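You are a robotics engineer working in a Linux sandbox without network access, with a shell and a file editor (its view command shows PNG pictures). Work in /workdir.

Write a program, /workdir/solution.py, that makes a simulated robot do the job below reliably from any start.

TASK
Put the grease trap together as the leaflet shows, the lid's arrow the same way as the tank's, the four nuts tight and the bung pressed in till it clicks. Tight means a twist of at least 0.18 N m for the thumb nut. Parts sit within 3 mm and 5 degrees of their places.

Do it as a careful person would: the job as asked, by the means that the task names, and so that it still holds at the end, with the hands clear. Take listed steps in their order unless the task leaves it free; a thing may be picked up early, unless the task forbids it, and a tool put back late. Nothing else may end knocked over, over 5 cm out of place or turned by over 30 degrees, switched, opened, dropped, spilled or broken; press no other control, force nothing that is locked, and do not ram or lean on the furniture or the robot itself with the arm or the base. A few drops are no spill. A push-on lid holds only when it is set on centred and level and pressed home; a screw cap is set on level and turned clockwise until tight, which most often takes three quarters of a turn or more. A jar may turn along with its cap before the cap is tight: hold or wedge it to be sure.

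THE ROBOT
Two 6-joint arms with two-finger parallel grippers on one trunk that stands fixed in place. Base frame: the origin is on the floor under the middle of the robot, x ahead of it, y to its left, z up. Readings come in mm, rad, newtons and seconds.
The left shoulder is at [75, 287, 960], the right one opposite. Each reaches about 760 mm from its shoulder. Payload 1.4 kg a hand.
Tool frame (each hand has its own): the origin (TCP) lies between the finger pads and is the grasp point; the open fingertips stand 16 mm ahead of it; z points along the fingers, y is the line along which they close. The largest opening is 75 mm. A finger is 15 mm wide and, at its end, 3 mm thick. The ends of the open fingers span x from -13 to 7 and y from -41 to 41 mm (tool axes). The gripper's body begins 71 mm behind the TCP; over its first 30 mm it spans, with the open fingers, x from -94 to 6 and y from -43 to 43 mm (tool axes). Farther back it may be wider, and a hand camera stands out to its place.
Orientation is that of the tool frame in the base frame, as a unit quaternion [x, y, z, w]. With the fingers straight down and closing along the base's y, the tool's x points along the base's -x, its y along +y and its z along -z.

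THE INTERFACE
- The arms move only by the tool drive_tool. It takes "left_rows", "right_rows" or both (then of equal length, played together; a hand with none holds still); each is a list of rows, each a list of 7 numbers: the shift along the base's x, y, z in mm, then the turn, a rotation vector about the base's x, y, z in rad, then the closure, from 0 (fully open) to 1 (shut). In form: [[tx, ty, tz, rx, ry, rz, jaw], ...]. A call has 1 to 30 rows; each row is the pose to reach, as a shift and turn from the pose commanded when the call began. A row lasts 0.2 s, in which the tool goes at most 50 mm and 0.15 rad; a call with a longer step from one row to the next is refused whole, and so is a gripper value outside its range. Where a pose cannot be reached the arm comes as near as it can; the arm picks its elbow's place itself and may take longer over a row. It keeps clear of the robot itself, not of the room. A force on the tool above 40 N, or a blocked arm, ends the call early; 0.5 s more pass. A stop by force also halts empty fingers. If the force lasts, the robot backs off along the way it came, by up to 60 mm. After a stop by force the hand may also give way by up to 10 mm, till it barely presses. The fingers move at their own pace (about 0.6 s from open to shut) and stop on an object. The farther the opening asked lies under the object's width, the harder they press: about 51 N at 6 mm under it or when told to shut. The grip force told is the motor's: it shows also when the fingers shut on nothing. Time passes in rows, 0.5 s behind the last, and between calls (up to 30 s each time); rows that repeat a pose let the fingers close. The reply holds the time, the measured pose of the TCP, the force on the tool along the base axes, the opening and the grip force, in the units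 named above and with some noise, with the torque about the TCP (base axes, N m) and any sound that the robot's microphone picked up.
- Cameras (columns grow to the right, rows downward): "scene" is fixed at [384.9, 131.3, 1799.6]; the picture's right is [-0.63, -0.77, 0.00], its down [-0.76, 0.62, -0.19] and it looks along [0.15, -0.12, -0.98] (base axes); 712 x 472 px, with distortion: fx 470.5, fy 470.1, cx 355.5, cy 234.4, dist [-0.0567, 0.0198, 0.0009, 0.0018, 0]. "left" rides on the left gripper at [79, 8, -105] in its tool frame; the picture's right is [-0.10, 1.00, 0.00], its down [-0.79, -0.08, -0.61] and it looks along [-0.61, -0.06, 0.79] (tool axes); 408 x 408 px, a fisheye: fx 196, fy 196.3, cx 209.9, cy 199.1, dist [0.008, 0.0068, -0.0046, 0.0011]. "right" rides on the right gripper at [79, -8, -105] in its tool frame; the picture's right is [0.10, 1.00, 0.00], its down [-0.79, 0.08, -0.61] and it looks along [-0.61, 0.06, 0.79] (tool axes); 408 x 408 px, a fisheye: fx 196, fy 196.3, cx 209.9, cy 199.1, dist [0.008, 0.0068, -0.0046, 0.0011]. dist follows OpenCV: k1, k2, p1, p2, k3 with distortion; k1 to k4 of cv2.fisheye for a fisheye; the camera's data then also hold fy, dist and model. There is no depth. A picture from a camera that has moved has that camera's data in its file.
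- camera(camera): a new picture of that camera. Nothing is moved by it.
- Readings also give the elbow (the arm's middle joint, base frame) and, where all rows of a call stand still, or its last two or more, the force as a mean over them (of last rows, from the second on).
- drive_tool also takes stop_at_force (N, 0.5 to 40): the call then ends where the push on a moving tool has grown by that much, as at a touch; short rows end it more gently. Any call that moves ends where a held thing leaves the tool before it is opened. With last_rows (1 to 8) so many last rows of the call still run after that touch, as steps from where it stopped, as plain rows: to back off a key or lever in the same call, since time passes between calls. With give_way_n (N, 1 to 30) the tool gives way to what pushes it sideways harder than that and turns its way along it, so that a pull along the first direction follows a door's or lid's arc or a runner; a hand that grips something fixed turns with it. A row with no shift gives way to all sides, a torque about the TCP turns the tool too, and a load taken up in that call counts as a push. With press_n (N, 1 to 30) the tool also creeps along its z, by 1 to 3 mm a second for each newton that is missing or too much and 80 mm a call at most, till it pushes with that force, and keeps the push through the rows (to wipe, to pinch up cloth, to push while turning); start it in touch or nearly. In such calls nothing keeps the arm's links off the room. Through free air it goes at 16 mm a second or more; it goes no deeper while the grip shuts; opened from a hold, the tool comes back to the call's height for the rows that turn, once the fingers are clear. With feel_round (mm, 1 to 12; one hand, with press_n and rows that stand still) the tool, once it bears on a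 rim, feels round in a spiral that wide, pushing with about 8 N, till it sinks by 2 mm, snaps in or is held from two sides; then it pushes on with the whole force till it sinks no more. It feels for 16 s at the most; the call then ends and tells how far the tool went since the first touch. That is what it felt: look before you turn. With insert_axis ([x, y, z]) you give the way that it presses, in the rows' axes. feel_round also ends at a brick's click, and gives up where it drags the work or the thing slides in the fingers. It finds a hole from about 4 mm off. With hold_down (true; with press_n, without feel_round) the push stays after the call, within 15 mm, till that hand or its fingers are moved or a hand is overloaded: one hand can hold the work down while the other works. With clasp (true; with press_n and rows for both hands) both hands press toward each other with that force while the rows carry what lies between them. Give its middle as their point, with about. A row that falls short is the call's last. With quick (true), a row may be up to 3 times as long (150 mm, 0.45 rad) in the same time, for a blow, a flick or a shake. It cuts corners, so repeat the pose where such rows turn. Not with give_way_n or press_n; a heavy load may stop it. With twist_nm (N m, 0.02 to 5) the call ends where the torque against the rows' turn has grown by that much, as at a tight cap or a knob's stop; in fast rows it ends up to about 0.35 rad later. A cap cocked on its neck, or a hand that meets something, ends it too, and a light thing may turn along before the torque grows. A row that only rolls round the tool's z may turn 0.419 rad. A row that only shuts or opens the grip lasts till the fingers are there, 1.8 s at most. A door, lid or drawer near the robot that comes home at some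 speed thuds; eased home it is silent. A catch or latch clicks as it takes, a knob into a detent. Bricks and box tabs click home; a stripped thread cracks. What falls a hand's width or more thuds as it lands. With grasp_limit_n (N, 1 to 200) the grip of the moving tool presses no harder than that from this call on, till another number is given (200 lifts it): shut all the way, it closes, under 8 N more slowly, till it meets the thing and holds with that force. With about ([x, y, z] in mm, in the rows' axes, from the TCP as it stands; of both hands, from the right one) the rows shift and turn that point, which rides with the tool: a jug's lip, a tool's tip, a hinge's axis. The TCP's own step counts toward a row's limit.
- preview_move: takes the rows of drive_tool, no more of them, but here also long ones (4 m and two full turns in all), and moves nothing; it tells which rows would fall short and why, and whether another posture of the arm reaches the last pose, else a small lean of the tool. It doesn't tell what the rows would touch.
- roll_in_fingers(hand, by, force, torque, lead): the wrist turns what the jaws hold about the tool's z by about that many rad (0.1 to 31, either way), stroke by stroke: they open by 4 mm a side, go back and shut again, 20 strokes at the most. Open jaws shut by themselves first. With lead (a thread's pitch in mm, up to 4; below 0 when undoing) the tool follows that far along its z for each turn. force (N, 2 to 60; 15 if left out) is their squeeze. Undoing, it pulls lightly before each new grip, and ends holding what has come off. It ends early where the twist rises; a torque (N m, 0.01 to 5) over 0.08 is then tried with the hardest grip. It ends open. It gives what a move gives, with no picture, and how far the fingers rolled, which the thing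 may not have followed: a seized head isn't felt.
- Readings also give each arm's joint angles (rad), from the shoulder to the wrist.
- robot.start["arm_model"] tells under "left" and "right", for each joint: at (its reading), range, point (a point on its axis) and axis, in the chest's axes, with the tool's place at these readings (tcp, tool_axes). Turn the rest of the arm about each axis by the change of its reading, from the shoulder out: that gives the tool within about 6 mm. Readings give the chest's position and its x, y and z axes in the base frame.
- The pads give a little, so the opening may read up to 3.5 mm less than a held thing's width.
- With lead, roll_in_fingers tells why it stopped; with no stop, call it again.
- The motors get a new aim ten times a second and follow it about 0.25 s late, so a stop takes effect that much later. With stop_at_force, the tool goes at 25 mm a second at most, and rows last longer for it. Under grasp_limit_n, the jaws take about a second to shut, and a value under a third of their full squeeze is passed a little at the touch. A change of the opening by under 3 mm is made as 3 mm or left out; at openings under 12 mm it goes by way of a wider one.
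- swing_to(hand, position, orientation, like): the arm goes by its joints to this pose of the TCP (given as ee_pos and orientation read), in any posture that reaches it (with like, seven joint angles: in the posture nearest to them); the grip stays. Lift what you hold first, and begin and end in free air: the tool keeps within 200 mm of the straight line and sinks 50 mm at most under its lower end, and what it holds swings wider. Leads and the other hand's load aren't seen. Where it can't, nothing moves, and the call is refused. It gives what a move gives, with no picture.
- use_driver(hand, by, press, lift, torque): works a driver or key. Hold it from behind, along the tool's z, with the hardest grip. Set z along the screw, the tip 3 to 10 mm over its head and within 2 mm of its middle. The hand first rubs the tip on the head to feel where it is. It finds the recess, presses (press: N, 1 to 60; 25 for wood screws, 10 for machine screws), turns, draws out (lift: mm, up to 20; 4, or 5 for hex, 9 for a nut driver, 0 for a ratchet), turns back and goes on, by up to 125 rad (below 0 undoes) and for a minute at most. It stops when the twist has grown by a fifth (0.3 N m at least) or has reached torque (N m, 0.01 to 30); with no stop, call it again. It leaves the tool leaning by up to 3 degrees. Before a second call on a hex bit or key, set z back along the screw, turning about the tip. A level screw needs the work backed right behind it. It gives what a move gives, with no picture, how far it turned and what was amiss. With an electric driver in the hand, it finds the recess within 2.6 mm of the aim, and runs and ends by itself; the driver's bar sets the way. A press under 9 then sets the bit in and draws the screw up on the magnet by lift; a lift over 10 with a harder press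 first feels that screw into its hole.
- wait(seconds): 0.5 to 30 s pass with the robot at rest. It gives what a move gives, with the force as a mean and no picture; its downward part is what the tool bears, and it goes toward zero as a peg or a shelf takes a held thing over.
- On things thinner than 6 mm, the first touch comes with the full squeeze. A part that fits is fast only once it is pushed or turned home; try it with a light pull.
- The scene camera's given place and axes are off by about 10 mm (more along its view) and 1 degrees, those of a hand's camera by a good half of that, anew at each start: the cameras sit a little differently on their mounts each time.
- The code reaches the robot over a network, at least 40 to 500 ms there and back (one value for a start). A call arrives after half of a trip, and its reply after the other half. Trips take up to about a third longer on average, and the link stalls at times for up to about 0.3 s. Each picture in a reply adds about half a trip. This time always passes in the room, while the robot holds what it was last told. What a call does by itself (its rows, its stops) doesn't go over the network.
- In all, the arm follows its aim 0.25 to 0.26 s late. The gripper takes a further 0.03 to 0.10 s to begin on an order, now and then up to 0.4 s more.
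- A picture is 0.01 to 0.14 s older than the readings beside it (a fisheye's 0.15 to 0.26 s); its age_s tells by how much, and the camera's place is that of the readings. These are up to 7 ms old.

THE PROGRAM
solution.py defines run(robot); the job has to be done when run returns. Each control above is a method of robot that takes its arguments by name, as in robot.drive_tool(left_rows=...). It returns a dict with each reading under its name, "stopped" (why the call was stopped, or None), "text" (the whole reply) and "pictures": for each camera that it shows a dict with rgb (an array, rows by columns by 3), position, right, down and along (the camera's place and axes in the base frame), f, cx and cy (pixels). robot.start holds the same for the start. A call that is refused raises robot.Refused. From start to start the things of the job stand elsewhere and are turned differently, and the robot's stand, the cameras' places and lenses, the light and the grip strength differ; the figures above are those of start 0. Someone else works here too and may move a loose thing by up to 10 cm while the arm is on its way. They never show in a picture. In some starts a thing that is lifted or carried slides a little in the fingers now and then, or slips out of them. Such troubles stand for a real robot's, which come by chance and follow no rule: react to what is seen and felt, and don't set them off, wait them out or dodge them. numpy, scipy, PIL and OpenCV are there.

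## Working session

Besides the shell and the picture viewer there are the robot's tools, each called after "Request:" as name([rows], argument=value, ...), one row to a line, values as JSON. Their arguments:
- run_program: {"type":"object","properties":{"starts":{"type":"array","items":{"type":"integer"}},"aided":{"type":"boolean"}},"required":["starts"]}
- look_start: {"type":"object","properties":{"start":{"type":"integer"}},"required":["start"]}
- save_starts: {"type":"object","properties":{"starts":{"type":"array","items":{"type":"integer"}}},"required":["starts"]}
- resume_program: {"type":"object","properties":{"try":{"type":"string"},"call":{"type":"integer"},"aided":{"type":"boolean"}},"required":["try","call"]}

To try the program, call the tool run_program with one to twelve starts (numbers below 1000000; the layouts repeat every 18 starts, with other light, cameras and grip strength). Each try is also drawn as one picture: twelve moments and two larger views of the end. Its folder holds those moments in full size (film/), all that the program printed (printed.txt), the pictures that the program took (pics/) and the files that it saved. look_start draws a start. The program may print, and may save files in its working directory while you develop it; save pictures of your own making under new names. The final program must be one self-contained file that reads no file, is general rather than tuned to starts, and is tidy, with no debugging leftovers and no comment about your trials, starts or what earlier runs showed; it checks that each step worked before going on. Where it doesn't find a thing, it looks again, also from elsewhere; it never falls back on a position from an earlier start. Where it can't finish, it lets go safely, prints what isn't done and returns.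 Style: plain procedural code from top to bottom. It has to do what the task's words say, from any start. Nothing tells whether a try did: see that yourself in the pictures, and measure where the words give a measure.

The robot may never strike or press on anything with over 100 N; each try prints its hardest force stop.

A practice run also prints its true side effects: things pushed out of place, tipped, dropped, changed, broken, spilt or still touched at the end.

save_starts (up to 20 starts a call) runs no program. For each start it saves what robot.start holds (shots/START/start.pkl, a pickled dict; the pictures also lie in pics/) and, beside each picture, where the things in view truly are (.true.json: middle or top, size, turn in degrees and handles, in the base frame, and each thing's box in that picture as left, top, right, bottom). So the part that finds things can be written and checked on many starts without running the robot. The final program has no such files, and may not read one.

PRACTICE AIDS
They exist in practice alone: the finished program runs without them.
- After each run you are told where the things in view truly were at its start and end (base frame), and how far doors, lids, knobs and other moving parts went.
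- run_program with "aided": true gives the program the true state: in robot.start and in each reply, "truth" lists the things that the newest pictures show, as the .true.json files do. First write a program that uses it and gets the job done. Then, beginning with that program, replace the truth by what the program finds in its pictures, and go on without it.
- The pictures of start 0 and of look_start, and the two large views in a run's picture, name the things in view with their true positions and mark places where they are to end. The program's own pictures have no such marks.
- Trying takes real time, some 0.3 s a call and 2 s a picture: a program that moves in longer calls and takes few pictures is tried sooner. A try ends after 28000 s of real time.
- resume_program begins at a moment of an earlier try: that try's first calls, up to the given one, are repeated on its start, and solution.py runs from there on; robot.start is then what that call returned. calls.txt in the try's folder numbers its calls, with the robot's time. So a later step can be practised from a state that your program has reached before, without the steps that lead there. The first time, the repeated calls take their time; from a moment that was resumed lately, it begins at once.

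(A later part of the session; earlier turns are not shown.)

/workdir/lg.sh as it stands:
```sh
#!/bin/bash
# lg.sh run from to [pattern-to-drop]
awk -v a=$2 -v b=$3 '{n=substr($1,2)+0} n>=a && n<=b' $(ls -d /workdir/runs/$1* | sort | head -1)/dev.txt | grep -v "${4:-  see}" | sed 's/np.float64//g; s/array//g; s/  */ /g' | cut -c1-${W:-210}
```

Request:
run_program(starts=[177,178,179,180,181,182,185,186,187,188,191,194], aided=true)

```text
start 177: the program ran to its end; ended at 223 s after 182 calls; force stops 0; side effects: gt tank is still touched; picture: runs/060_start177/film.png
truly, at the start (base frame, mm): grease trap tank middle [451.0, 365.0, 818.0], turned -46.0 degrees; perforated screen middle [670.0, 173.0, 797.0], turned -46.0 degrees; arched baffle middle [601.0, 245.0, 798.0], turned -46.0 degrees; low weir middle [636.0, 209.0, 788.0], turned -46.0 degrees; crumb strainer middle [517.0, 129.0, 798.0], turned 44.0 degrees; outlet pipe middle [594.0, 50.0, 792.0], turned -46.0 degrees; trap lid middle [239.0, 524.0, 768.0], turned 44.0 degrees; thumb nut middle [259.0, 352.0, 761.0], turned -46.0 degrees; thumb nut middle [300.0, 309.0, 761.0], turned -46.0 degrees; thumb nut middle [342.0, 266.0, 761.0], turned -46.0 degrees; thumb nut middle [384.0, 223.0, 761.0], turned -46.0 degrees; inspection bung middle [426.0, 180.0, 765.0], turned -46.0 degrees; white parts board middle [421.0, 336.0, 754.0], turned -46.0 degrees
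truly, at the end (base frame, mm): grease trap tank middle [451.0, 365.0, 818.0], turned -46.0 degrees; perforated screen middle [482.0, 340.0, 815.0], turned 87.0 degrees; arched baffle middle [601.0, 246.0, 798.0], turned -46.0 degrees; low weir middle [636.0, 210.0, 788.0], turned -46.0 degrees; crumb strainer middle [517.0, 129.0, 798.0], turned 44.0 degrees; outlet pipe middle [594.0, 50.0, 792.0], turned -46.0 degrees; trap lid middle [239.0, 524.0, 768.0], turned 44.0 degrees; thumb nut middle [342.0, 266.0, 761.0], turned -46.0 degrees; thumb nut middle [384.0, 223.0, 761.0], turned -46.0 degrees; inspection bung middle [426.0, 180.0, 765.0], turned -46.0 degrees; white parts board middle [421.0, 336.0, 754.0], turned -46.0 degrees; grease trap leaflet middle [753.0, 574.0, 873.0], turned -55.0 degrees
screen: the screen has shifted in the fingers
screen: the left arm was stopped: stopped in row 6 (left hand): the held thing left the tool; the commanded pose is now the measured one
screen: the fingers do not get round the screen
screen: the fingers do not get round the screen
screen: the screen is not in the fingers
screen: the screen is not in the fingers
screen: the screen is not in the fingers
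EXC SystemExit()

start 178: the program ran to its end; ended at 1309 s after 883 calls; force stops 0; side effects: none; picture: runs/060_start178/film.png
truly, at the start (base frame, mm): grease trap tank middle [489.0, 391.0, 818.0], turned -48.0 degrees; perforated screen middle [702.0, 193.0, 797.0], turned -48.0 degrees; arched baffle middle [635.0, 267.0, 798.0], turned -48.0 degrees; low weir middle [668.0, 230.0, 788.0], turned -48.0 degrees; crumb strainer middle [547.0, 154.0, 798.0], turned 42.0 degrees; outlet pipe middle [621.0, 72.0, 792.0], turned -48.0 degrees; trap lid middle [281.0, 556.0, 768.0], turned 42.0 degrees; thumb nut middle [296.0, 385.0, 761.0], turned -48.0 degrees; thumb nut middle [336.0, 340.0, 761.0], turned -48.0 degrees; thumb nut middle [377.0, 296.0, 761.0], turned -48.0 degrees; thumb nut middle [417.0, 252.0, 761.0], turned -48.0 degrees; inspection bung middle [458.0, 207.0, 765.0], turned -48.0 degrees; white parts board middle [458.0, 363.0, 754.0], turned -48.0 degrees; grease trap leaflet middle [620.0, 603.0, 873.0], turned -43.0 degrees; tart middle [200.0, 741.0, 754.0], turned -168.0 degrees
truly, at the end (base frame, mm): grease trap tank middle [489.0, 391.0, 818.0], turned -48.0 degrees; trap lid middle [489.0, 392.0, 881.0], turned -48.0 degrees; thumb nut middle [507.0, 262.0, 880.0], turned -53.0 degrees; thumb nut middle [616.0, 361.0, 880.0], turned -137.0 degrees; thumb nut middle [471.0, 521.0, 880.0], turned -23.0 degrees; thumb nut middle [361.0, 421.0, 880.0], turned 57.0 degrees; inspection bung middle [543.0, 332.0, 877.0], turned -18.0 degrees; white parts board middle [458.0, 363.0, 754.0], turned -48.0 degrees; grease trap leaflet middle [620.0, 603.0, 873.0], turned -43.0 degrees; tart middle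 [200.0, 741.0, 754.0], turned -168.0 degrees
far left nut: the nut 4 has moved
nut 3: tightened with 0.52 N m
nut 2: tightened with 0.50 N m
nut 1: tightened with 0.45 N m
near left nut: the nut does not find its stud
near left nut: the nut does not find its stud
nut 4: tightened with 0.54 N m
The grease trap is put together.

start 179: the program ran to its end; ended at 1286 s after 742 calls; force stops 0; side effects: none; picture: runs/060_start179/film.png
truly, at the start (base frame, mm): grease trap tank middle [450.0, 365.0, 818.0], turned -42.0 degrees; perforated screen middle [682.0, 190.0, 797.0], turned -42.0 degrees; arched baffle middle [608.0, 256.0, 798.0], turned -42.0 degrees; low weir middle [645.0, 223.0, 788.0], turned -42.0 degrees; crumb strainer middle [533.0, 134.0, 798.0], turned 48.0 degrees; outlet pipe middle [615.0, 61.0, 792.0], turned -42.0 degrees; trap lid middle [226.0, 507.0, 768.0], turned 48.0 degrees; thumb nut middle [259.0, 338.0, 761.0], turned -42.0 degrees; thumb nut middle [303.0, 298.0, 761.0], turned -42.0 degrees; thumb nut middle [348.0, 258.0, 761.0], turned -42.0 degrees; thumb nut middle [393.0, 218.0, 761.0], turned -42.0 degrees; inspection bung middle [438.0, 178.0, 765.0], turned -42.0 degrees; white parts board middle [422.0, 333.0, 754.0], turned -42.0 degrees
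truly, at the end (base frame, mm): grease trap tank middle [449.0, 364.0, 818.0], turned -42.0 degrees; trap lid middle [449.0, 365.0, 881.0], turned -42.0 degrees; thumb nut middle [319.0, 381.0, 880.0], turned -25.0 degrees; thumb nut middle [481.0, 237.0, 880.0], turned -111.0 degrees; thumb nut middle [579.0, 348.0, 880.0], turned -60.0 degrees; thumb nut middle [418.0, 491.0, 880.0], turned 7.0 degrees; inspection bung middle [509.0, 311.0, 877.0], turned -11.0 degrees; white parts board middle [422.0, 333.0, 754.0], turned -42.0 degrees; tart middle [200.0, 741.0, 754.0], turned -168.0 degrees
nut 4: tightened with 0.41 N m
nut 3: tightened with 0.28 N m
nut 2: tightened with 0.31 N m
nut 1: tightened with 0.53 N m
The grease trap is put together.

start 180: the program ran to its end; ended at 1373 s after 864 calls; force stops 0; side effects: none; picture: runs/060_start180/film.png
truly, at the start (base frame, mm): grease trap tank middle [565.0, -80.0, 818.0], turned -93.0 degrees; perforated screen middle [575.0, -371.0, 797.0], turned -93.0 degrees; arched baffle middle [580.0, -271.0, 798.0], turned -93.0 degrees; low weir middle [578.0, -321.0, 788.0], turned -93.0 degrees; crumb strainer middle [438.0, -290.0, 798.0], turned -3.0 degrees; outlet pipe middle [433.0, -400.0, 792.0], turned -93.0 degrees; trap lid middle [534.0, 183.0, 768.0], turned -3.0 degrees; thumb nut middle [423.0, 51.0, 761.0], turned -93.0 degrees; thumb nut middle [421.0, -9.0, 761.0], turned -93.0 degrees; thumb nut middle [418.0, -69.0, 761.0], turned -93.0 degrees; thumb nut middle [415.0, -129.0, 761.0], turned -93.0 degrees; inspection bung middle [413.0, -189.0, 765.0], turned -93.0 degrees; white parts board middle [523.0, -78.0, 754.0], turned -93.0 degrees
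truly, at the end (base frame, mm): grease trap tank middle [564.0, -65.0, 818.0], turned -93.0 degrees; trap lid middle [564.0, -66.0, 881.0], turned -93.0 degrees; thumb nut middle [643.0, 39.0, 880.0], turned -128.0 degrees; thumb nut middle [495.0, 47.0, 880.0], turned -80.0 degrees; thumb nut middle [484.0, -169.0, 880.0], turned 142.0 degrees; thumb nut middle [632.0, -176.0, 880.0], turned -156.0 degrees; inspection bung middle [560.0, -146.0, 877.0], turned -91.0 degrees
nut 1: tightened with 0.58 N m
nut 4: tightened with 0.59 N m
nut 3: tightened with 0.52 N m
nut 2: tightened with 0.53 N m
The grease trap is put together.

start 181: the program ran to its end; ended at 1190 s after 774 calls; force stops 0; side effects: none; picture: runs/060_start181/film.png
truly, at the start (base frame, mm): grease trap tank middle [463.0, 373.0, 818.0], turned -46.0 degrees; perforated screen middle [682.0, 182.0, 797.0], turned -46.0 degrees; arched baffle middle [613.0, 254.0, 798.0], turned -46.0 degrees; low weir middle [648.0, 218.0, 788.0], turned -46.0 degrees; crumb strainer middle [529.0, 137.0, 798.0], turned 44.0 degrees; outlet pipe middle [606.0, 59.0, 792.0], turned -46.0 degrees; trap lid middle [250.0, 531.0, 768.0], turned 44.0 degrees; thumb nut middle [270.0, 360.0, 761.0], turned -46.0 degrees; thumb nut middle [312.0, 317.0, 761.0], turned -46.0 degrees; thumb nut middle [354.0, 274.0, 761.0], turned -46.0 degrees; thumb nut middle [396.0, 231.0, 761.0], turned -46.0 degrees; inspection bung middle [438.0, 188.0, 765.0], turned -46.0 degrees; white parts board middle [433.0, 344.0, 754.0], turned -46.0 degrees
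truly, at the end (base frame, mm): grease trap tank middle [462.0, 373.0, 818.0], turned -46.0 degrees; trap lid middle [464.0, 373.0, 881.0], turned -46.0 degrees; thumb nut middle [334.0, 399.0, 880.0], turned -19.0 degrees; thumb nut middle [485.0, 244.0, 880.0], turned -136.0 degrees; thumb nut middle [591.0, 347.0, 880.0], turned -51.0 degrees; thumb nut middle [440.0, 502.0, 880.0], turned -80.0 degrees; inspection bung middle [519.0, 316.0, 877.0], turned -105.0 degrees; white parts board middle [433.0, 344.0, 754.0], turned -46.0 degrees; tart middle [200.0, 741.0, 754.0], turned -168.0 degrees; grease trap leaflet middle [604.0, 667.0, 873.0], turned -30.0 degrees
nut 4: tightened with 0.38 N m
nut 3: tightened with 0.36 N m
nut 2: tightened with 0.44 N m
nut 1: tightened with 0.41 N m
The grease trap is put together.

start 182: the program ran to its end; ended at 1189 s after 743 calls; force stops 0; side effects: none; picture: runs/060_start182/film.png
truly, at the start (base frame, mm): grease trap tank middle [470.0, 382.0, 818.0], turned -41.0 degrees; perforated screen middle [703.0, 208.0, 797.0], turned -41.0 degrees; arched baffle middle [628.0, 275.0, 798.0], turned -41.0 degrees; low weir middle [666.0, 241.0, 788.0], turned -41.0 degrees; crumb strainer middle [554.0, 152.0, 798.0], turned 49.0 degrees; outlet pipe middle [637.0, 79.0, 792.0], turned -41.0 degrees; trap lid middle [246.0, 524.0, 768.0], turned 49.0 degrees; thumb nut middle [279.0, 354.0, 761.0], turned -41.0 degrees; thumb nut middle [324.0, 315.0, 761.0], turned -41.0 degrees; thumb nut middle [369.0, 275.0, 761.0], turned -41.0 degrees; thumb nut middle [414.0, 235.0, 761.0], turned -41.0 degrees; inspection bung middle [459.0, 196.0, 765.0], turned -41.0 degrees; white parts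 board middle [442.0, 351.0, 754.0], turned -41.0 degrees; grease trap leaflet middle [545.0, 650.0, 873.0], turned -48.0 degrees
truly, at the end (base frame, mm): grease trap tank middle [469.0, 382.0, 818.0], turned -41.0 degrees; trap lid middle [469.0, 381.0, 881.0], turned -41.0 degrees; thumb nut middle [339.0, 398.0, 880.0], turned -27.0 degrees; thumb nut middle [501.0, 255.0, 880.0], turned -62.0 degrees; thumb nut middle [437.0, 509.0, 880.0], turned -12.0 degrees; thumb nut middle [599.0, 366.0, 880.0], turned -44.0 degrees; inspection bung middle [529.0, 328.0, 877.0], turned -11.0 degrees; white parts board middle [442.0, 351.0, 754.0], turned -41.0 degrees; grease trap leaflet middle [545.0, 650.0, 873.0], turned -48.0 degrees
nut 3: tightened with 0.41 N m
nut 4: tightened with 0.39 N m
nut 2: tightened with 0.49 N m
nut 1: tightened with 0.31 N m
The grease trap is put together.

start 185: the program ran to its end; ended at 1548 s after 1068 calls; force stops 0; side effects: none; picture: runs/060_start185/film.png
truly, at the start (base frame, mm): grease trap tank middle [561.0, -44.0, 818.0], turned -90.0 degrees; perforated screen middle [585.0, -334.0, 797.0], turned -90.0 degrees; arched baffle middle [585.0, -234.0, 798.0], turned -90.0 degrees; low weir middle [585.0, -284.0, 788.0], turned -90.0 degrees; crumb strainer middle [444.0, -259.0, 798.0], turned 0.0 degrees; outlet pipe middle [444.0, -369.0, 792.0], turned -90.0 degrees; trap lid middle [519.0, 218.0, 768.0], turned 0.0 degrees; thumb nut middle [414.0, 81.0, 761.0], turned -90.0 degrees; thumb nut middle [414.0, 21.0, 761.0], turned -90.0 degrees; thumb nut middle [414.0, -39.0, 761.0], turned -90.0 degrees; thumb nut middle [414.0, -99.0, 761.0], turned -90.0 degrees; inspection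 bung middle [414.0, -159.0, 765.0], turned -90.0 degrees; white parts board middle [519.0, -44.0, 754.0], turned -90.0 degrees
truly, at the end (base frame, mm): grease trap tank middle [559.0, -37.0, 818.0], turned -92.0 degrees; trap lid middle [560.0, -38.0, 881.0], turned -92.0 degrees; thumb nut middle [630.0, -148.0, 880.0], turned -153.0 degrees; thumb nut middle [489.0, 73.0, 880.0], turned -127.0 degrees; thumb nut middle [482.0, -143.0, 880.0], turned -153.0 degrees; thumb nut middle [637.0, 68.0, 880.0], turned -168.0 degrees; inspection bung middle [557.0, -118.0, 877.0], turned -92.0 degrees
lid: the left arm was stopped: stopped in row 10 (left hand): the held thing left the tool; the commanded pose is now the measured one
nut 4: tightened with 0.49 N m
nut 1: tightened with 0.44 N m
nut 3: tightened with 0.48 N m
nut 2: tightened with 0.58 N m
The grease trap is put together.

start 186: the program ran to its end; ended at 1827 s after 1048 calls; force stops 0; side effects: none; picture: runs/060_start186/film.png
truly, at the start (base frame, mm): grease trap tank middle [584.0, -67.0, 818.0], turned -95.0 degrees; perforated screen middle [583.0, -358.0, 797.0], turned -95.0 degrees; arched baffle middle [592.0, -258.0, 798.0], turned -95.0 degrees; low weir middle [588.0, -308.0, 788.0], turned -95.0 degrees; crumb strainer middle [449.0, -271.0, 798.0], turned -5.0 degrees; outlet pipe middle [440.0, -381.0, 792.0], turned -95.0 degrees; trap lid middle [564.0, 198.0, 768.0], turned -5.0 degrees; thumb nut middle [448.0, 70.0, 761.0], turned -95.0 degrees; thumb nut middle [443.0, 10.0, 761.0], turned -95.0 degrees; thumb nut middle [438.0, -50.0, 761.0], turned -95.0 degrees; thumb nut middle [433.0, -109.0, 761.0], turned -95.0 degrees; inspection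 bung middle [428.0, -169.0, 765.0], turned -95.0 degrees; white parts board middle [542.0, -63.0, 754.0], turned -95.0 degrees
truly, at the end (base frame, mm): grease trap tank middle [581.0, -44.0, 818.0], turned -95.0 degrees; trap lid middle [582.0, -45.0, 881.0], turned -95.0 degrees; thumb nut middle [517.0, 70.0, 880.0], turned -131.0 degrees; thumb nut middle [498.0, -145.0, 880.0], turned 163.0 degrees; thumb nut middle [646.0, -158.0, 880.0], turned -160.0 degrees; thumb nut middle [665.0, 57.0, 880.0], turned 140.0 degrees; inspection bung middle [575.0, -125.0, 877.0], turned -80.0 degrees
centring the strainer: the strainer stands aside of its place
centring the strainer: the strainer stands aside of its place
nut 4: tightened with 0.57 N m
nut 3: tightened with 0.41 N m
nut 2: tightened with 0.43 N m
nut 1: tightened with 0.41 N m
The grease trap is put together.

start 187: the program ran to its end; ended at 191 s after 116 calls; force stops 0; side effects: none; picture: runs/060_start187/film.png
truly, at the start (base frame, mm): grease trap tank middle [451.0, 395.0, 818.0], turned -43.0 degrees; perforated screen middle [679.0, 215.0, 797.0], turned -43.0 degrees; arched baffle middle [606.0, 283.0, 798.0], turned -43.0 degrees; low weir middle [643.0, 249.0, 788.0], turned -43.0 degrees; crumb strainer middle [528.0, 163.0, 798.0], turned 47.0 degrees; outlet pipe middle [609.0, 88.0, 792.0], turned -43.0 degrees; trap lid middle [230.0, 543.0, 768.0], turned 47.0 degrees; thumb nut middle [259.0, 372.0, 761.0], turned -43.0 degrees; thumb nut middle [303.0, 332.0, 761.0], turned -43.0 degrees; thumb nut middle [347.0, 291.0, 761.0], turned -43.0 degrees; thumb nut middle [391.0, 250.0, 761.0], turned -43.0 degrees; inspection bung middle [435.0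, 209.0, 765.0], turned -43.0 degrees; white parts board middle [422.0, 364.0, 754.0], turned -43.0 degrees; tart middle [200.0, 741.0, 754.0], turned -168.0 degrees; grease trap leaflet middle [651.0, 618.0, 873.0], turned -32.0 degrees
truly, at the end (base frame, mm): grease trap tank middle [451.0, 395.0, 818.0], turned -43.0 degrees; perforated screen middle [558.0, 286.0, 797.0], turned -43.0 degrees; arched baffle middle [608.0, 281.0, 798.0], turned -43.0 degrees; low weir middle [643.0, 249.0, 788.0], turned -43.0 degrees; crumb strainer middle [528.0, 163.0, 798.0], turned 47.0 degrees; outlet pipe middle [609.0, 88.0, 792.0], turned -43.0 degrees; trap lid middle [230.0, 543.0, 768.0], turned 47.0 degrees; thumb nut middle [259.0, 372.0, 761.0], turned -43.0 degrees; thumb nut middle [303.0, 332.0, 761.0], turned -43.0 degrees; thumb nut middle [347.0, 291.0, 761.0], turned -43.0 degrees; thumb nut middle [391.0, 250.0, 761.0], turned -43.0 degrees; inspection bung middle [435.0, 209.0, 765.0], turned -43.0 degrees; white parts board middle [422.0, 364.0, 754.0], turned -43.0 degrees; grease trap leaflet middle [651.0, 618.0, 873.0], turned -32.0 degrees
screen: the screen has shifted in the fingers
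screen: the left arm was stopped: stopped in row 3 (left hand): the held thing left the tool; the commanded pose is now the measured one
screen: the screen was not where it was thought to be
screen: the screen is not in the fingers
screen: the screen is not in the fingers
screen: the screen was not where it was thought to be
screen: the screen is not in the fingers
EXC SystemExit()

start 188: the program ran to its end; ended at 1493 s after 865 calls; force stops 0; side effects: none; picture: runs/060_start188/film.png
truly, at the start (base frame, mm): grease trap tank middle [491.0, 412.0, 818.0], turned -50.0 degrees; perforated screen middle [698.0, 207.0, 797.0], turned -50.0 degrees; arched baffle middle [633.0, 283.0, 798.0], turned -50.0 degrees; low weir middle [665.0, 245.0, 788.0], turned -50.0 degrees; crumb strainer middle [542.0, 173.0, 798.0], turned 40.0 degrees; outlet pipe middle [613.0, 89.0, 792.0], turned -50.0 degrees; trap lid middle [289.0, 584.0, 768.0], turned 40.0 degrees; thumb nut middle [298.0, 412.0, 761.0], turned -50.0 degrees; thumb nut middle [337.0, 366.0, 761.0], turned -50.0 degrees; thumb nut middle [376.0, 321.0, 761.0], turned -50.0 degrees; thumb nut middle [415.0, 275.0, 761.0], turned -50.0 degrees; inspection bung middle [454.0, 229.0, 765.0], turned -50.0 degrees; white parts board middle [459.0, 385.0, 754.0], turned -50.0 degrees
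truly, at the end (base frame, mm): grease trap tank middle [490.0, 412.0, 818.0], turned -50.0 degrees; trap lid middle [490.0, 412.0, 881.0], turned -50.0 degrees; thumb nut middle [364.0, 447.0, 880.0], turned -28.0 degrees; thumb nut middle [503.0, 281.0, 880.0], turned -146.0 degrees; thumb nut middle [616.0, 377.0, 880.0], turned -100.0 degrees; thumb nut middle [477.0, 542.0, 880.0], turned -68.0 degrees; inspection bung middle [541.0, 350.0, 877.0], turned -4.0 degrees; white parts board middle [459.0, 385.0, 754.0], turned -50.0 degrees; tart middle [200.0, 741.0, 754.0], turned -168.0 degrees
nut 4: tightened with 0.46 N m
nut 3: tightened with 0.47 N m
nut 2: tightened with 0.50 N m
nut 1: tightened with 0.54 N m
The grease trap is put together.

start 191: the program ran to its end; ended at 1279 s after 785 calls; force stops 0; side effects: none; picture: runs/060_start191/film.png
truly, at the start (base frame, mm): grease trap tank middle [445.0, -15.0, 818.0], turned -87.0 degrees; perforated screen middle [486.0, -303.0, 797.0], turned -87.0 degrees; arched baffle middle [480.0, -203.0, 798.0], turned -87.0 degrees; low weir middle [483.0, -253.0, 788.0], turned -87.0 degrees; crumb strainer middle [341.0, -237.0, 798.0], turned 3.0 degrees; outlet pipe middle [347.0, -346.0, 792.0], turned -87.0 degrees; trap lid middle [388.0, 244.0, 768.0], turned 3.0 degrees; thumb nut middle [291.0, 101.0, 761.0], turned -87.0 degrees; thumb nut middle [295.0, 41.0, 761.0], turned -87.0 degrees; thumb nut middle [298.0, -19.0, 761.0], turned -87.0 degrees; thumb nut middle [302.0, -79.0, 761.0], turned -87.0 degrees; inspection bung middle [305.0, -138.0, 765.0], turned -87.0 degrees; white parts board middle [403.0, -18.0, 754.0], turned -87.0 degrees
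truly, at the end (base frame, mm): grease trap tank middle [445.0, -15.0, 818.0], turned -87.0 degrees; trap lid middle [444.0, -16.0, 881.0], turned -87.0 degrees; thumb nut middle [525.0, -119.0, 880.0], turned -176.0 degrees; thumb nut middle [365.0, 89.0, 880.0], turned -90.0 degrees; thumb nut middle [377.0, -127.0, 880.0], turned 177.0 degrees; thumb nut middle [513.0, 97.0, 880.0], turned -70.0 degrees; inspection bung middle [449.0, -96.0, 877.0], turned -72.0 degrees; tart middle [516.0, 433.0, 754.0], turned 147.0 degrees; tart middle [516.0, 516.0, 754.0], turned 90.0 degrees; tart middle [600.0, 433.0, 754.0], turned -99.0 degrees; pizza box left front ear middle [481.0, 664.0, 741.0], turned to -0.0 degrees (shut 90.0, open 0.0); tart middle [600.0, 516.0, 754.0], turned -156.0 degrees; baking tray middle [600.0, 474.0, 744.0], turned 90.0 degrees
truly, parts that move: pizza box left front ear turns from 90 (shut) to 0 (open) degrees: -0 at the start, -0 to -0 on the way, -0 at the end
centring the strainer: the strainer stands aside of its place
nut 4: tightened with 0.44 N m
nut 1: tightened with 0.43 N m
nut 3: tightened with 0.42 N m
nut 2: tightened with 0.53 N m
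The grease trap is put together.

start 194: the program ran to its end; ended at 1305 s after 752 calls; force stops 0; side effects: none; picture: runs/060_start194/film.png
truly, at the start (base frame, mm): grease trap tank middle [472.0, 393.0, 818.0], turned -37.0 degrees; perforated screen middle [719.0, 240.0, 797.0], turned -37.0 degrees; arched baffle middle [638.0, 299.0, 798.0], turned -37.0 degrees; low weir middle [679.0, 270.0, 788.0], turned -37.0 degrees; crumb strainer middle [575.0, 171.0, 798.0], turned 53.0 degrees; outlet pipe middle [663.0, 106.0, 792.0], turned -37.0 degrees; trap lid middle [236.0, 516.0, 768.0], turned 53.0 degrees; thumb nut middle [284.0, 350.0, 761.0], turned -37.0 degrees; thumb nut middle [332.0, 314.0, 761.0], turned -37.0 degrees; thumb nut middle [380.0, 278.0, 761.0], turned -37.0 degrees; thumb nut middle [428.0, 242.0, 761.0], turned -37.0 degrees; inspection bung middle [476.0, 207.0, 765.0], turned -37.0 degrees; white parts board middle [447.0, 360.0, 754.0], turned -37.0 degrees
truly, at the end (base frame, mm): grease trap tank middle [471.0, 393.0, 818.0], turned -37.0 degrees; trap lid middle [471.0, 393.0, 881.0], turned -37.0 degrees; thumb nut middle [340.0, 398.0, 880.0], turned -41.0 degrees; thumb nut middle [513.0, 269.0, 880.0], turned -49.0 degrees; thumb nut middle [602.0, 388.0, 880.0], turned -54.0 degrees; thumb nut middle [429.0, 517.0, 880.0], turned -24.0 degrees; inspection bung middle [535.0, 345.0, 877.0], turned -7.0 degrees; white parts board middle [446.0, 360.0, 754.0], turned -37.0 degrees
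nut 4: tightened with 0.43 N m
nut 3: tightened with 0.46 N m
nut 2: tightened with 0.35 N m
nut 1: tightened with 0.43 N m
The grease trap is put together.
```

```bash
cd /workdir; ./lg.sh 060_start177 14 75 "^ \|  see\|trace" | grep -v "^$" | sed 's/ T \[.*open/ open/; s/ lag .*//; s/\.00//g' | cut -c1-230; echo ======; ./lg.sh 060_start187 14 60 "^ \|  see\|trace" | grep -v "^$" | sed 's/ T \[.*open/ open/; s/ lag .*//; s/\.00//g' | cut -c1-230
```

```text
[14] truth screen [290.2 24.2 0. ] yaw 0 tilt 0 | belief [291. 24.2 -0.2] yaw -0.2 tilt 0.4
[16] closing in [ 5.9 4.4 1.5 -0.7 0.3 0.8] F [-2.8 0.9 1.1] open 26 grip 0
[21] closing in [-1.7 2.1 -1.1 -0.5 -0.2 0.3] F [-2.2 3.1 -0.4] open 26 grip 0.10
[25] closing in [ 0.4 -0.8 0.2 0.3 0.4 -0.2] F [-3.2 1.8 0.8] open 26 grip 0.10
[25] closed in [ 0.4 -0.8 0.2 0.3 0.4 -0.2]
[25] == round screen t=36 real=67
[26] shut F [-2.4 0.9 2.1] open 2.30 grip 55.70
[27] lifted 0 20.81 [ 4.5 0.5 2.3 -0.2 0.2 0.5] F [ 0.1 0. -2.8] open 2.30 grip 55.60
[29] load screen (110 0.80 24.5 [0.2 0.2 0. 0.1 0.1 0. ]) (110 0.80 24.3 [ 0.2 0.1 0.1 0.1 0.1 -0. ])
[29] load screen (110 0.80 24.5 [0.2 0.2 0. 0.1 0.1 0. ]) (110 0.81 25.0 [ 0.4 5.1 1.5 3.9 -0. 0. ])
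[29] truth screen [291.1 17.8 29. ] yaw 0 tilt 0 | belief [291.6 18. 29.2] yaw -0.5 tilt 0.5
[29] == took screen t=41 real=74
[32] load screen (108 0.81 23.6 [0.1 0.4 0.4 0.1 0. 0.2]) (116 0.82 26.0 [ 0.3 0.4 -4.4 0.2 -0.1 0.2])
[32] load screen (108 0.81 23.6 [0.1 0.4 0.4 0.1 0. 0.2]) (115 0.82 25.5 [ 0.3 3.4 -3.8 2.5 -0.1 0.2])
[32] truth screen [-37.4 -5.6 144. ] yaw 0 tilt 9 | belief [-36.9 -4.7 145.4] yaw -0.2 tilt 9.1
[34] load screen (108 0.81 22.0 [0.1 0.6 0.6 0.2 0.1 0.2]) (118 0.81 25.4 [ 0.2 0.5 -6.1 0.3 -0. 0.1])
[34] load screen (108 0.81 22.0 [0.1 0.6 0.6 0.2 0.1 0.2]) (117 0.82 25.2 [ 0.3 5.9 -4.9 4.5 -0.1 0.2])
[34] SLID [ 0.2 0.5 -6.1 0.3 -0. 0.1]
[34] holds 5.87 -5.48 -2.63
[34] truth screen [-34.6 -4.1 126. ] yaw 0 tilt 10 | belief [-35.2 -2.6 121.1] yaw 0.1 tilt 10.0
[39] load screen (118 0.80 22.7 [ 0.2 0.3 -0.6 0.3 -0.1 0.1]) (131 0.79 26.0 [ 0.3 -0.3 -7.7 -0. -0.1 0. ])
[39] load screen (118 0.80 22.7 [ 0.2 0.3 -0.6 0.3 -0.1 0.1]) (113 0.81 24.7 [ 0.2 3.4 3.8 2.3 -0.1 0.2])
[39] SLID [ 0.3 -0.3 -7.7 -0. -0.1 0. ]
[39] holds 13.51 -5.48 -0.04
[39] TROUBLE screen the screen has shifted in the fingers
[39] == trouble screen t=53 real=88
[40] holds 13.51 -5.48 -0.04
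[43] truth screen [114.6 -2.2 156. ] yaw 0 tilt 1 | belief [115.4 0.4 143.1] yaw -0.1 tilt 1.3
[45] truth screen [113.9 -3. 140. ] yaw 0 tilt 0 | belief [113.5 0.2 127.6] yaw 0.2 tilt 1.2
[47] truth screen [114.6 -3.7 125. ] yaw 0 tilt 1 | belief [115.5 -1.9 113.2] yaw -0.1 tilt 0.7
[49] truth screen [114.6 -3.7 125. ] yaw 0 tilt 1 | belief [115.3 -1.3 114. ] yaw 0.0 tilt 0.0
[50] closing in [ 5. -0.8 -4.8 -0.4 0.6 1.6] F [-0.3 0. 0.6] open 12 grip 0.10
[54] closing in [ 0.3 -0.1 0.9 -0.7 0.1 0.2] F [-0.8 0.6 0. ] open 12 grip 0
[54] closed in [ 0.3 -0.1 0.9 -0.7 0.1 0.2]
[55] shut F [-0.2 0.5 0.4] open 2.30 grip 56
[56] !! stopped in row 6 (left hand): the held thing left the tool; the commanded pose is now the measured one
[56] TROUBLE screen the left arm was stopped: stopped in row 6 (left hand): the held thing left the tool; the commanded pose is now the measured one
[56] == trouble screen t=71 real=107
[60] crept 1.81
[66] plan screen 15.16 left lean 0.0 [ 0. 0. 69.] 28 take reach/room 92 2.30 short 0 leave reach/room [181, 138] 12.60
[72] truth screen [50.2 1.6 20. ] yaw 147 tilt 89 | belief [121.1 5.6 -0.3] yaw 0.6 tilt 4.4
[74] closing in [ 2.9 -1.7 -12.4 0.4 0.4 0.5] F [-3.7 -2.8 4.8] open 26 grip 0
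======
[16] closing in [ 3.2 1.4 0.2 -0.1 0.2 0.8] F [-2.2 1.7 -1. ] open 26 grip 0
[21] closing in [ 1. 0.3 0.4 -0.1 -0.3 0. ] F [-0.4 -0.9 -1. ] open 26 grip 0
[21] closed in [ 1. 0.3 0.4 -0.1 -0.3 0. ]
[21] == round screen t=36 real=72
[22] shut F [-1.9 1.3 0.3] open 2.50 grip 56
[23] lifted 0 21.50 [ 4. -1.1 1.8 0.2 0.2 0. ] F [ 1.1 -0.3 -2.4] open 2.50 grip 55.80
[25] load screen (128 0.71 21.8 [ 0.8 0.4 0. 0.1 -0.1 -0.6]) (103 0.84 28.8 [ -0. -1.2 -18.1 -0.7 0.1 -0.1])
[25] load screen (128 0.71 21.8 [ 0.8 0.4 0. 0.1 -0.1 -0.6]) (105 0.84 29.2 [ -0.2 -8.1 -18.8 -6.3 0.4 -0.2])
[25] SLID [ -0. -1.2 -18.1 -0.7 0.1 -0.1]
[25] holds 16.23 -5.44 6.56
[25] TROUBLE screen the screen has shifted in the fingers
[25] == trouble screen t=41 real=78
[26] holds 16.23 -5.44 6.56
[29] truth screen [113.2 -1.1 157. ] yaw 0 tilt 1 | belief [114.1 -0.5 140.8] yaw -0.5 tilt 1.5
[31] truth screen [114.6 -1.2 143. ] yaw 0 tilt 0 | belief [115.1 -1.2 127.2] yaw -0.1 tilt 1.1
[36] truth screen [115.3 -0.5 145. ] yaw 0 tilt 0 | belief [116.1 0.2 127.7] yaw -0.1 tilt 0.6
[38] truth screen [113.2 0.3 129. ] yaw 0 tilt 0 | belief [113.4 0.6 112.5] yaw 0.1 tilt 0.9
[40] truth screen [113.2 0.3 129. ] yaw 0 tilt 0 | belief [113.1 -0.1 114. ] yaw -0.0 tilt 0.0
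[41] closing in [ 6.8 0.8 1.5 -0.6 1.1 2. ] F [ 0.7 -0.1 -0.2] open 12 grip 0
[46] closing in [-1.1 0.5 -0.6 -0.4 0.4 0.1] F [-2.1 -0.4 0.6] open 12 grip 0.10
[46] closed in [-1.1 0.5 -0.6 -0.4 0.4 0.1]
[47] shut F [0.1 1.2 1.1] open 2.50 grip 55.40
[48] lifted 0 24.74 [ 0.8 -1. 1.1 0.2 0. -0.2] F [-2.9 0.4 -3.9] open 2 grip 56.30
[49] !! stopped in row 3 (left hand): the held thing left the tool; the commanded pose is now the measured one
[49] TROUBLE screen the left arm was stopped: stopped in row 3 (left hand): the held thing left the tool; the commanded pose is now the measured one
[49] == trouble screen t=70 real=108
[53] plan screen 21.35 left lean 0.0 [ 0. 0. 69.] 24 take reach/room 112 3.70 short 0 leave reach/room [177, 124] 11.60
```

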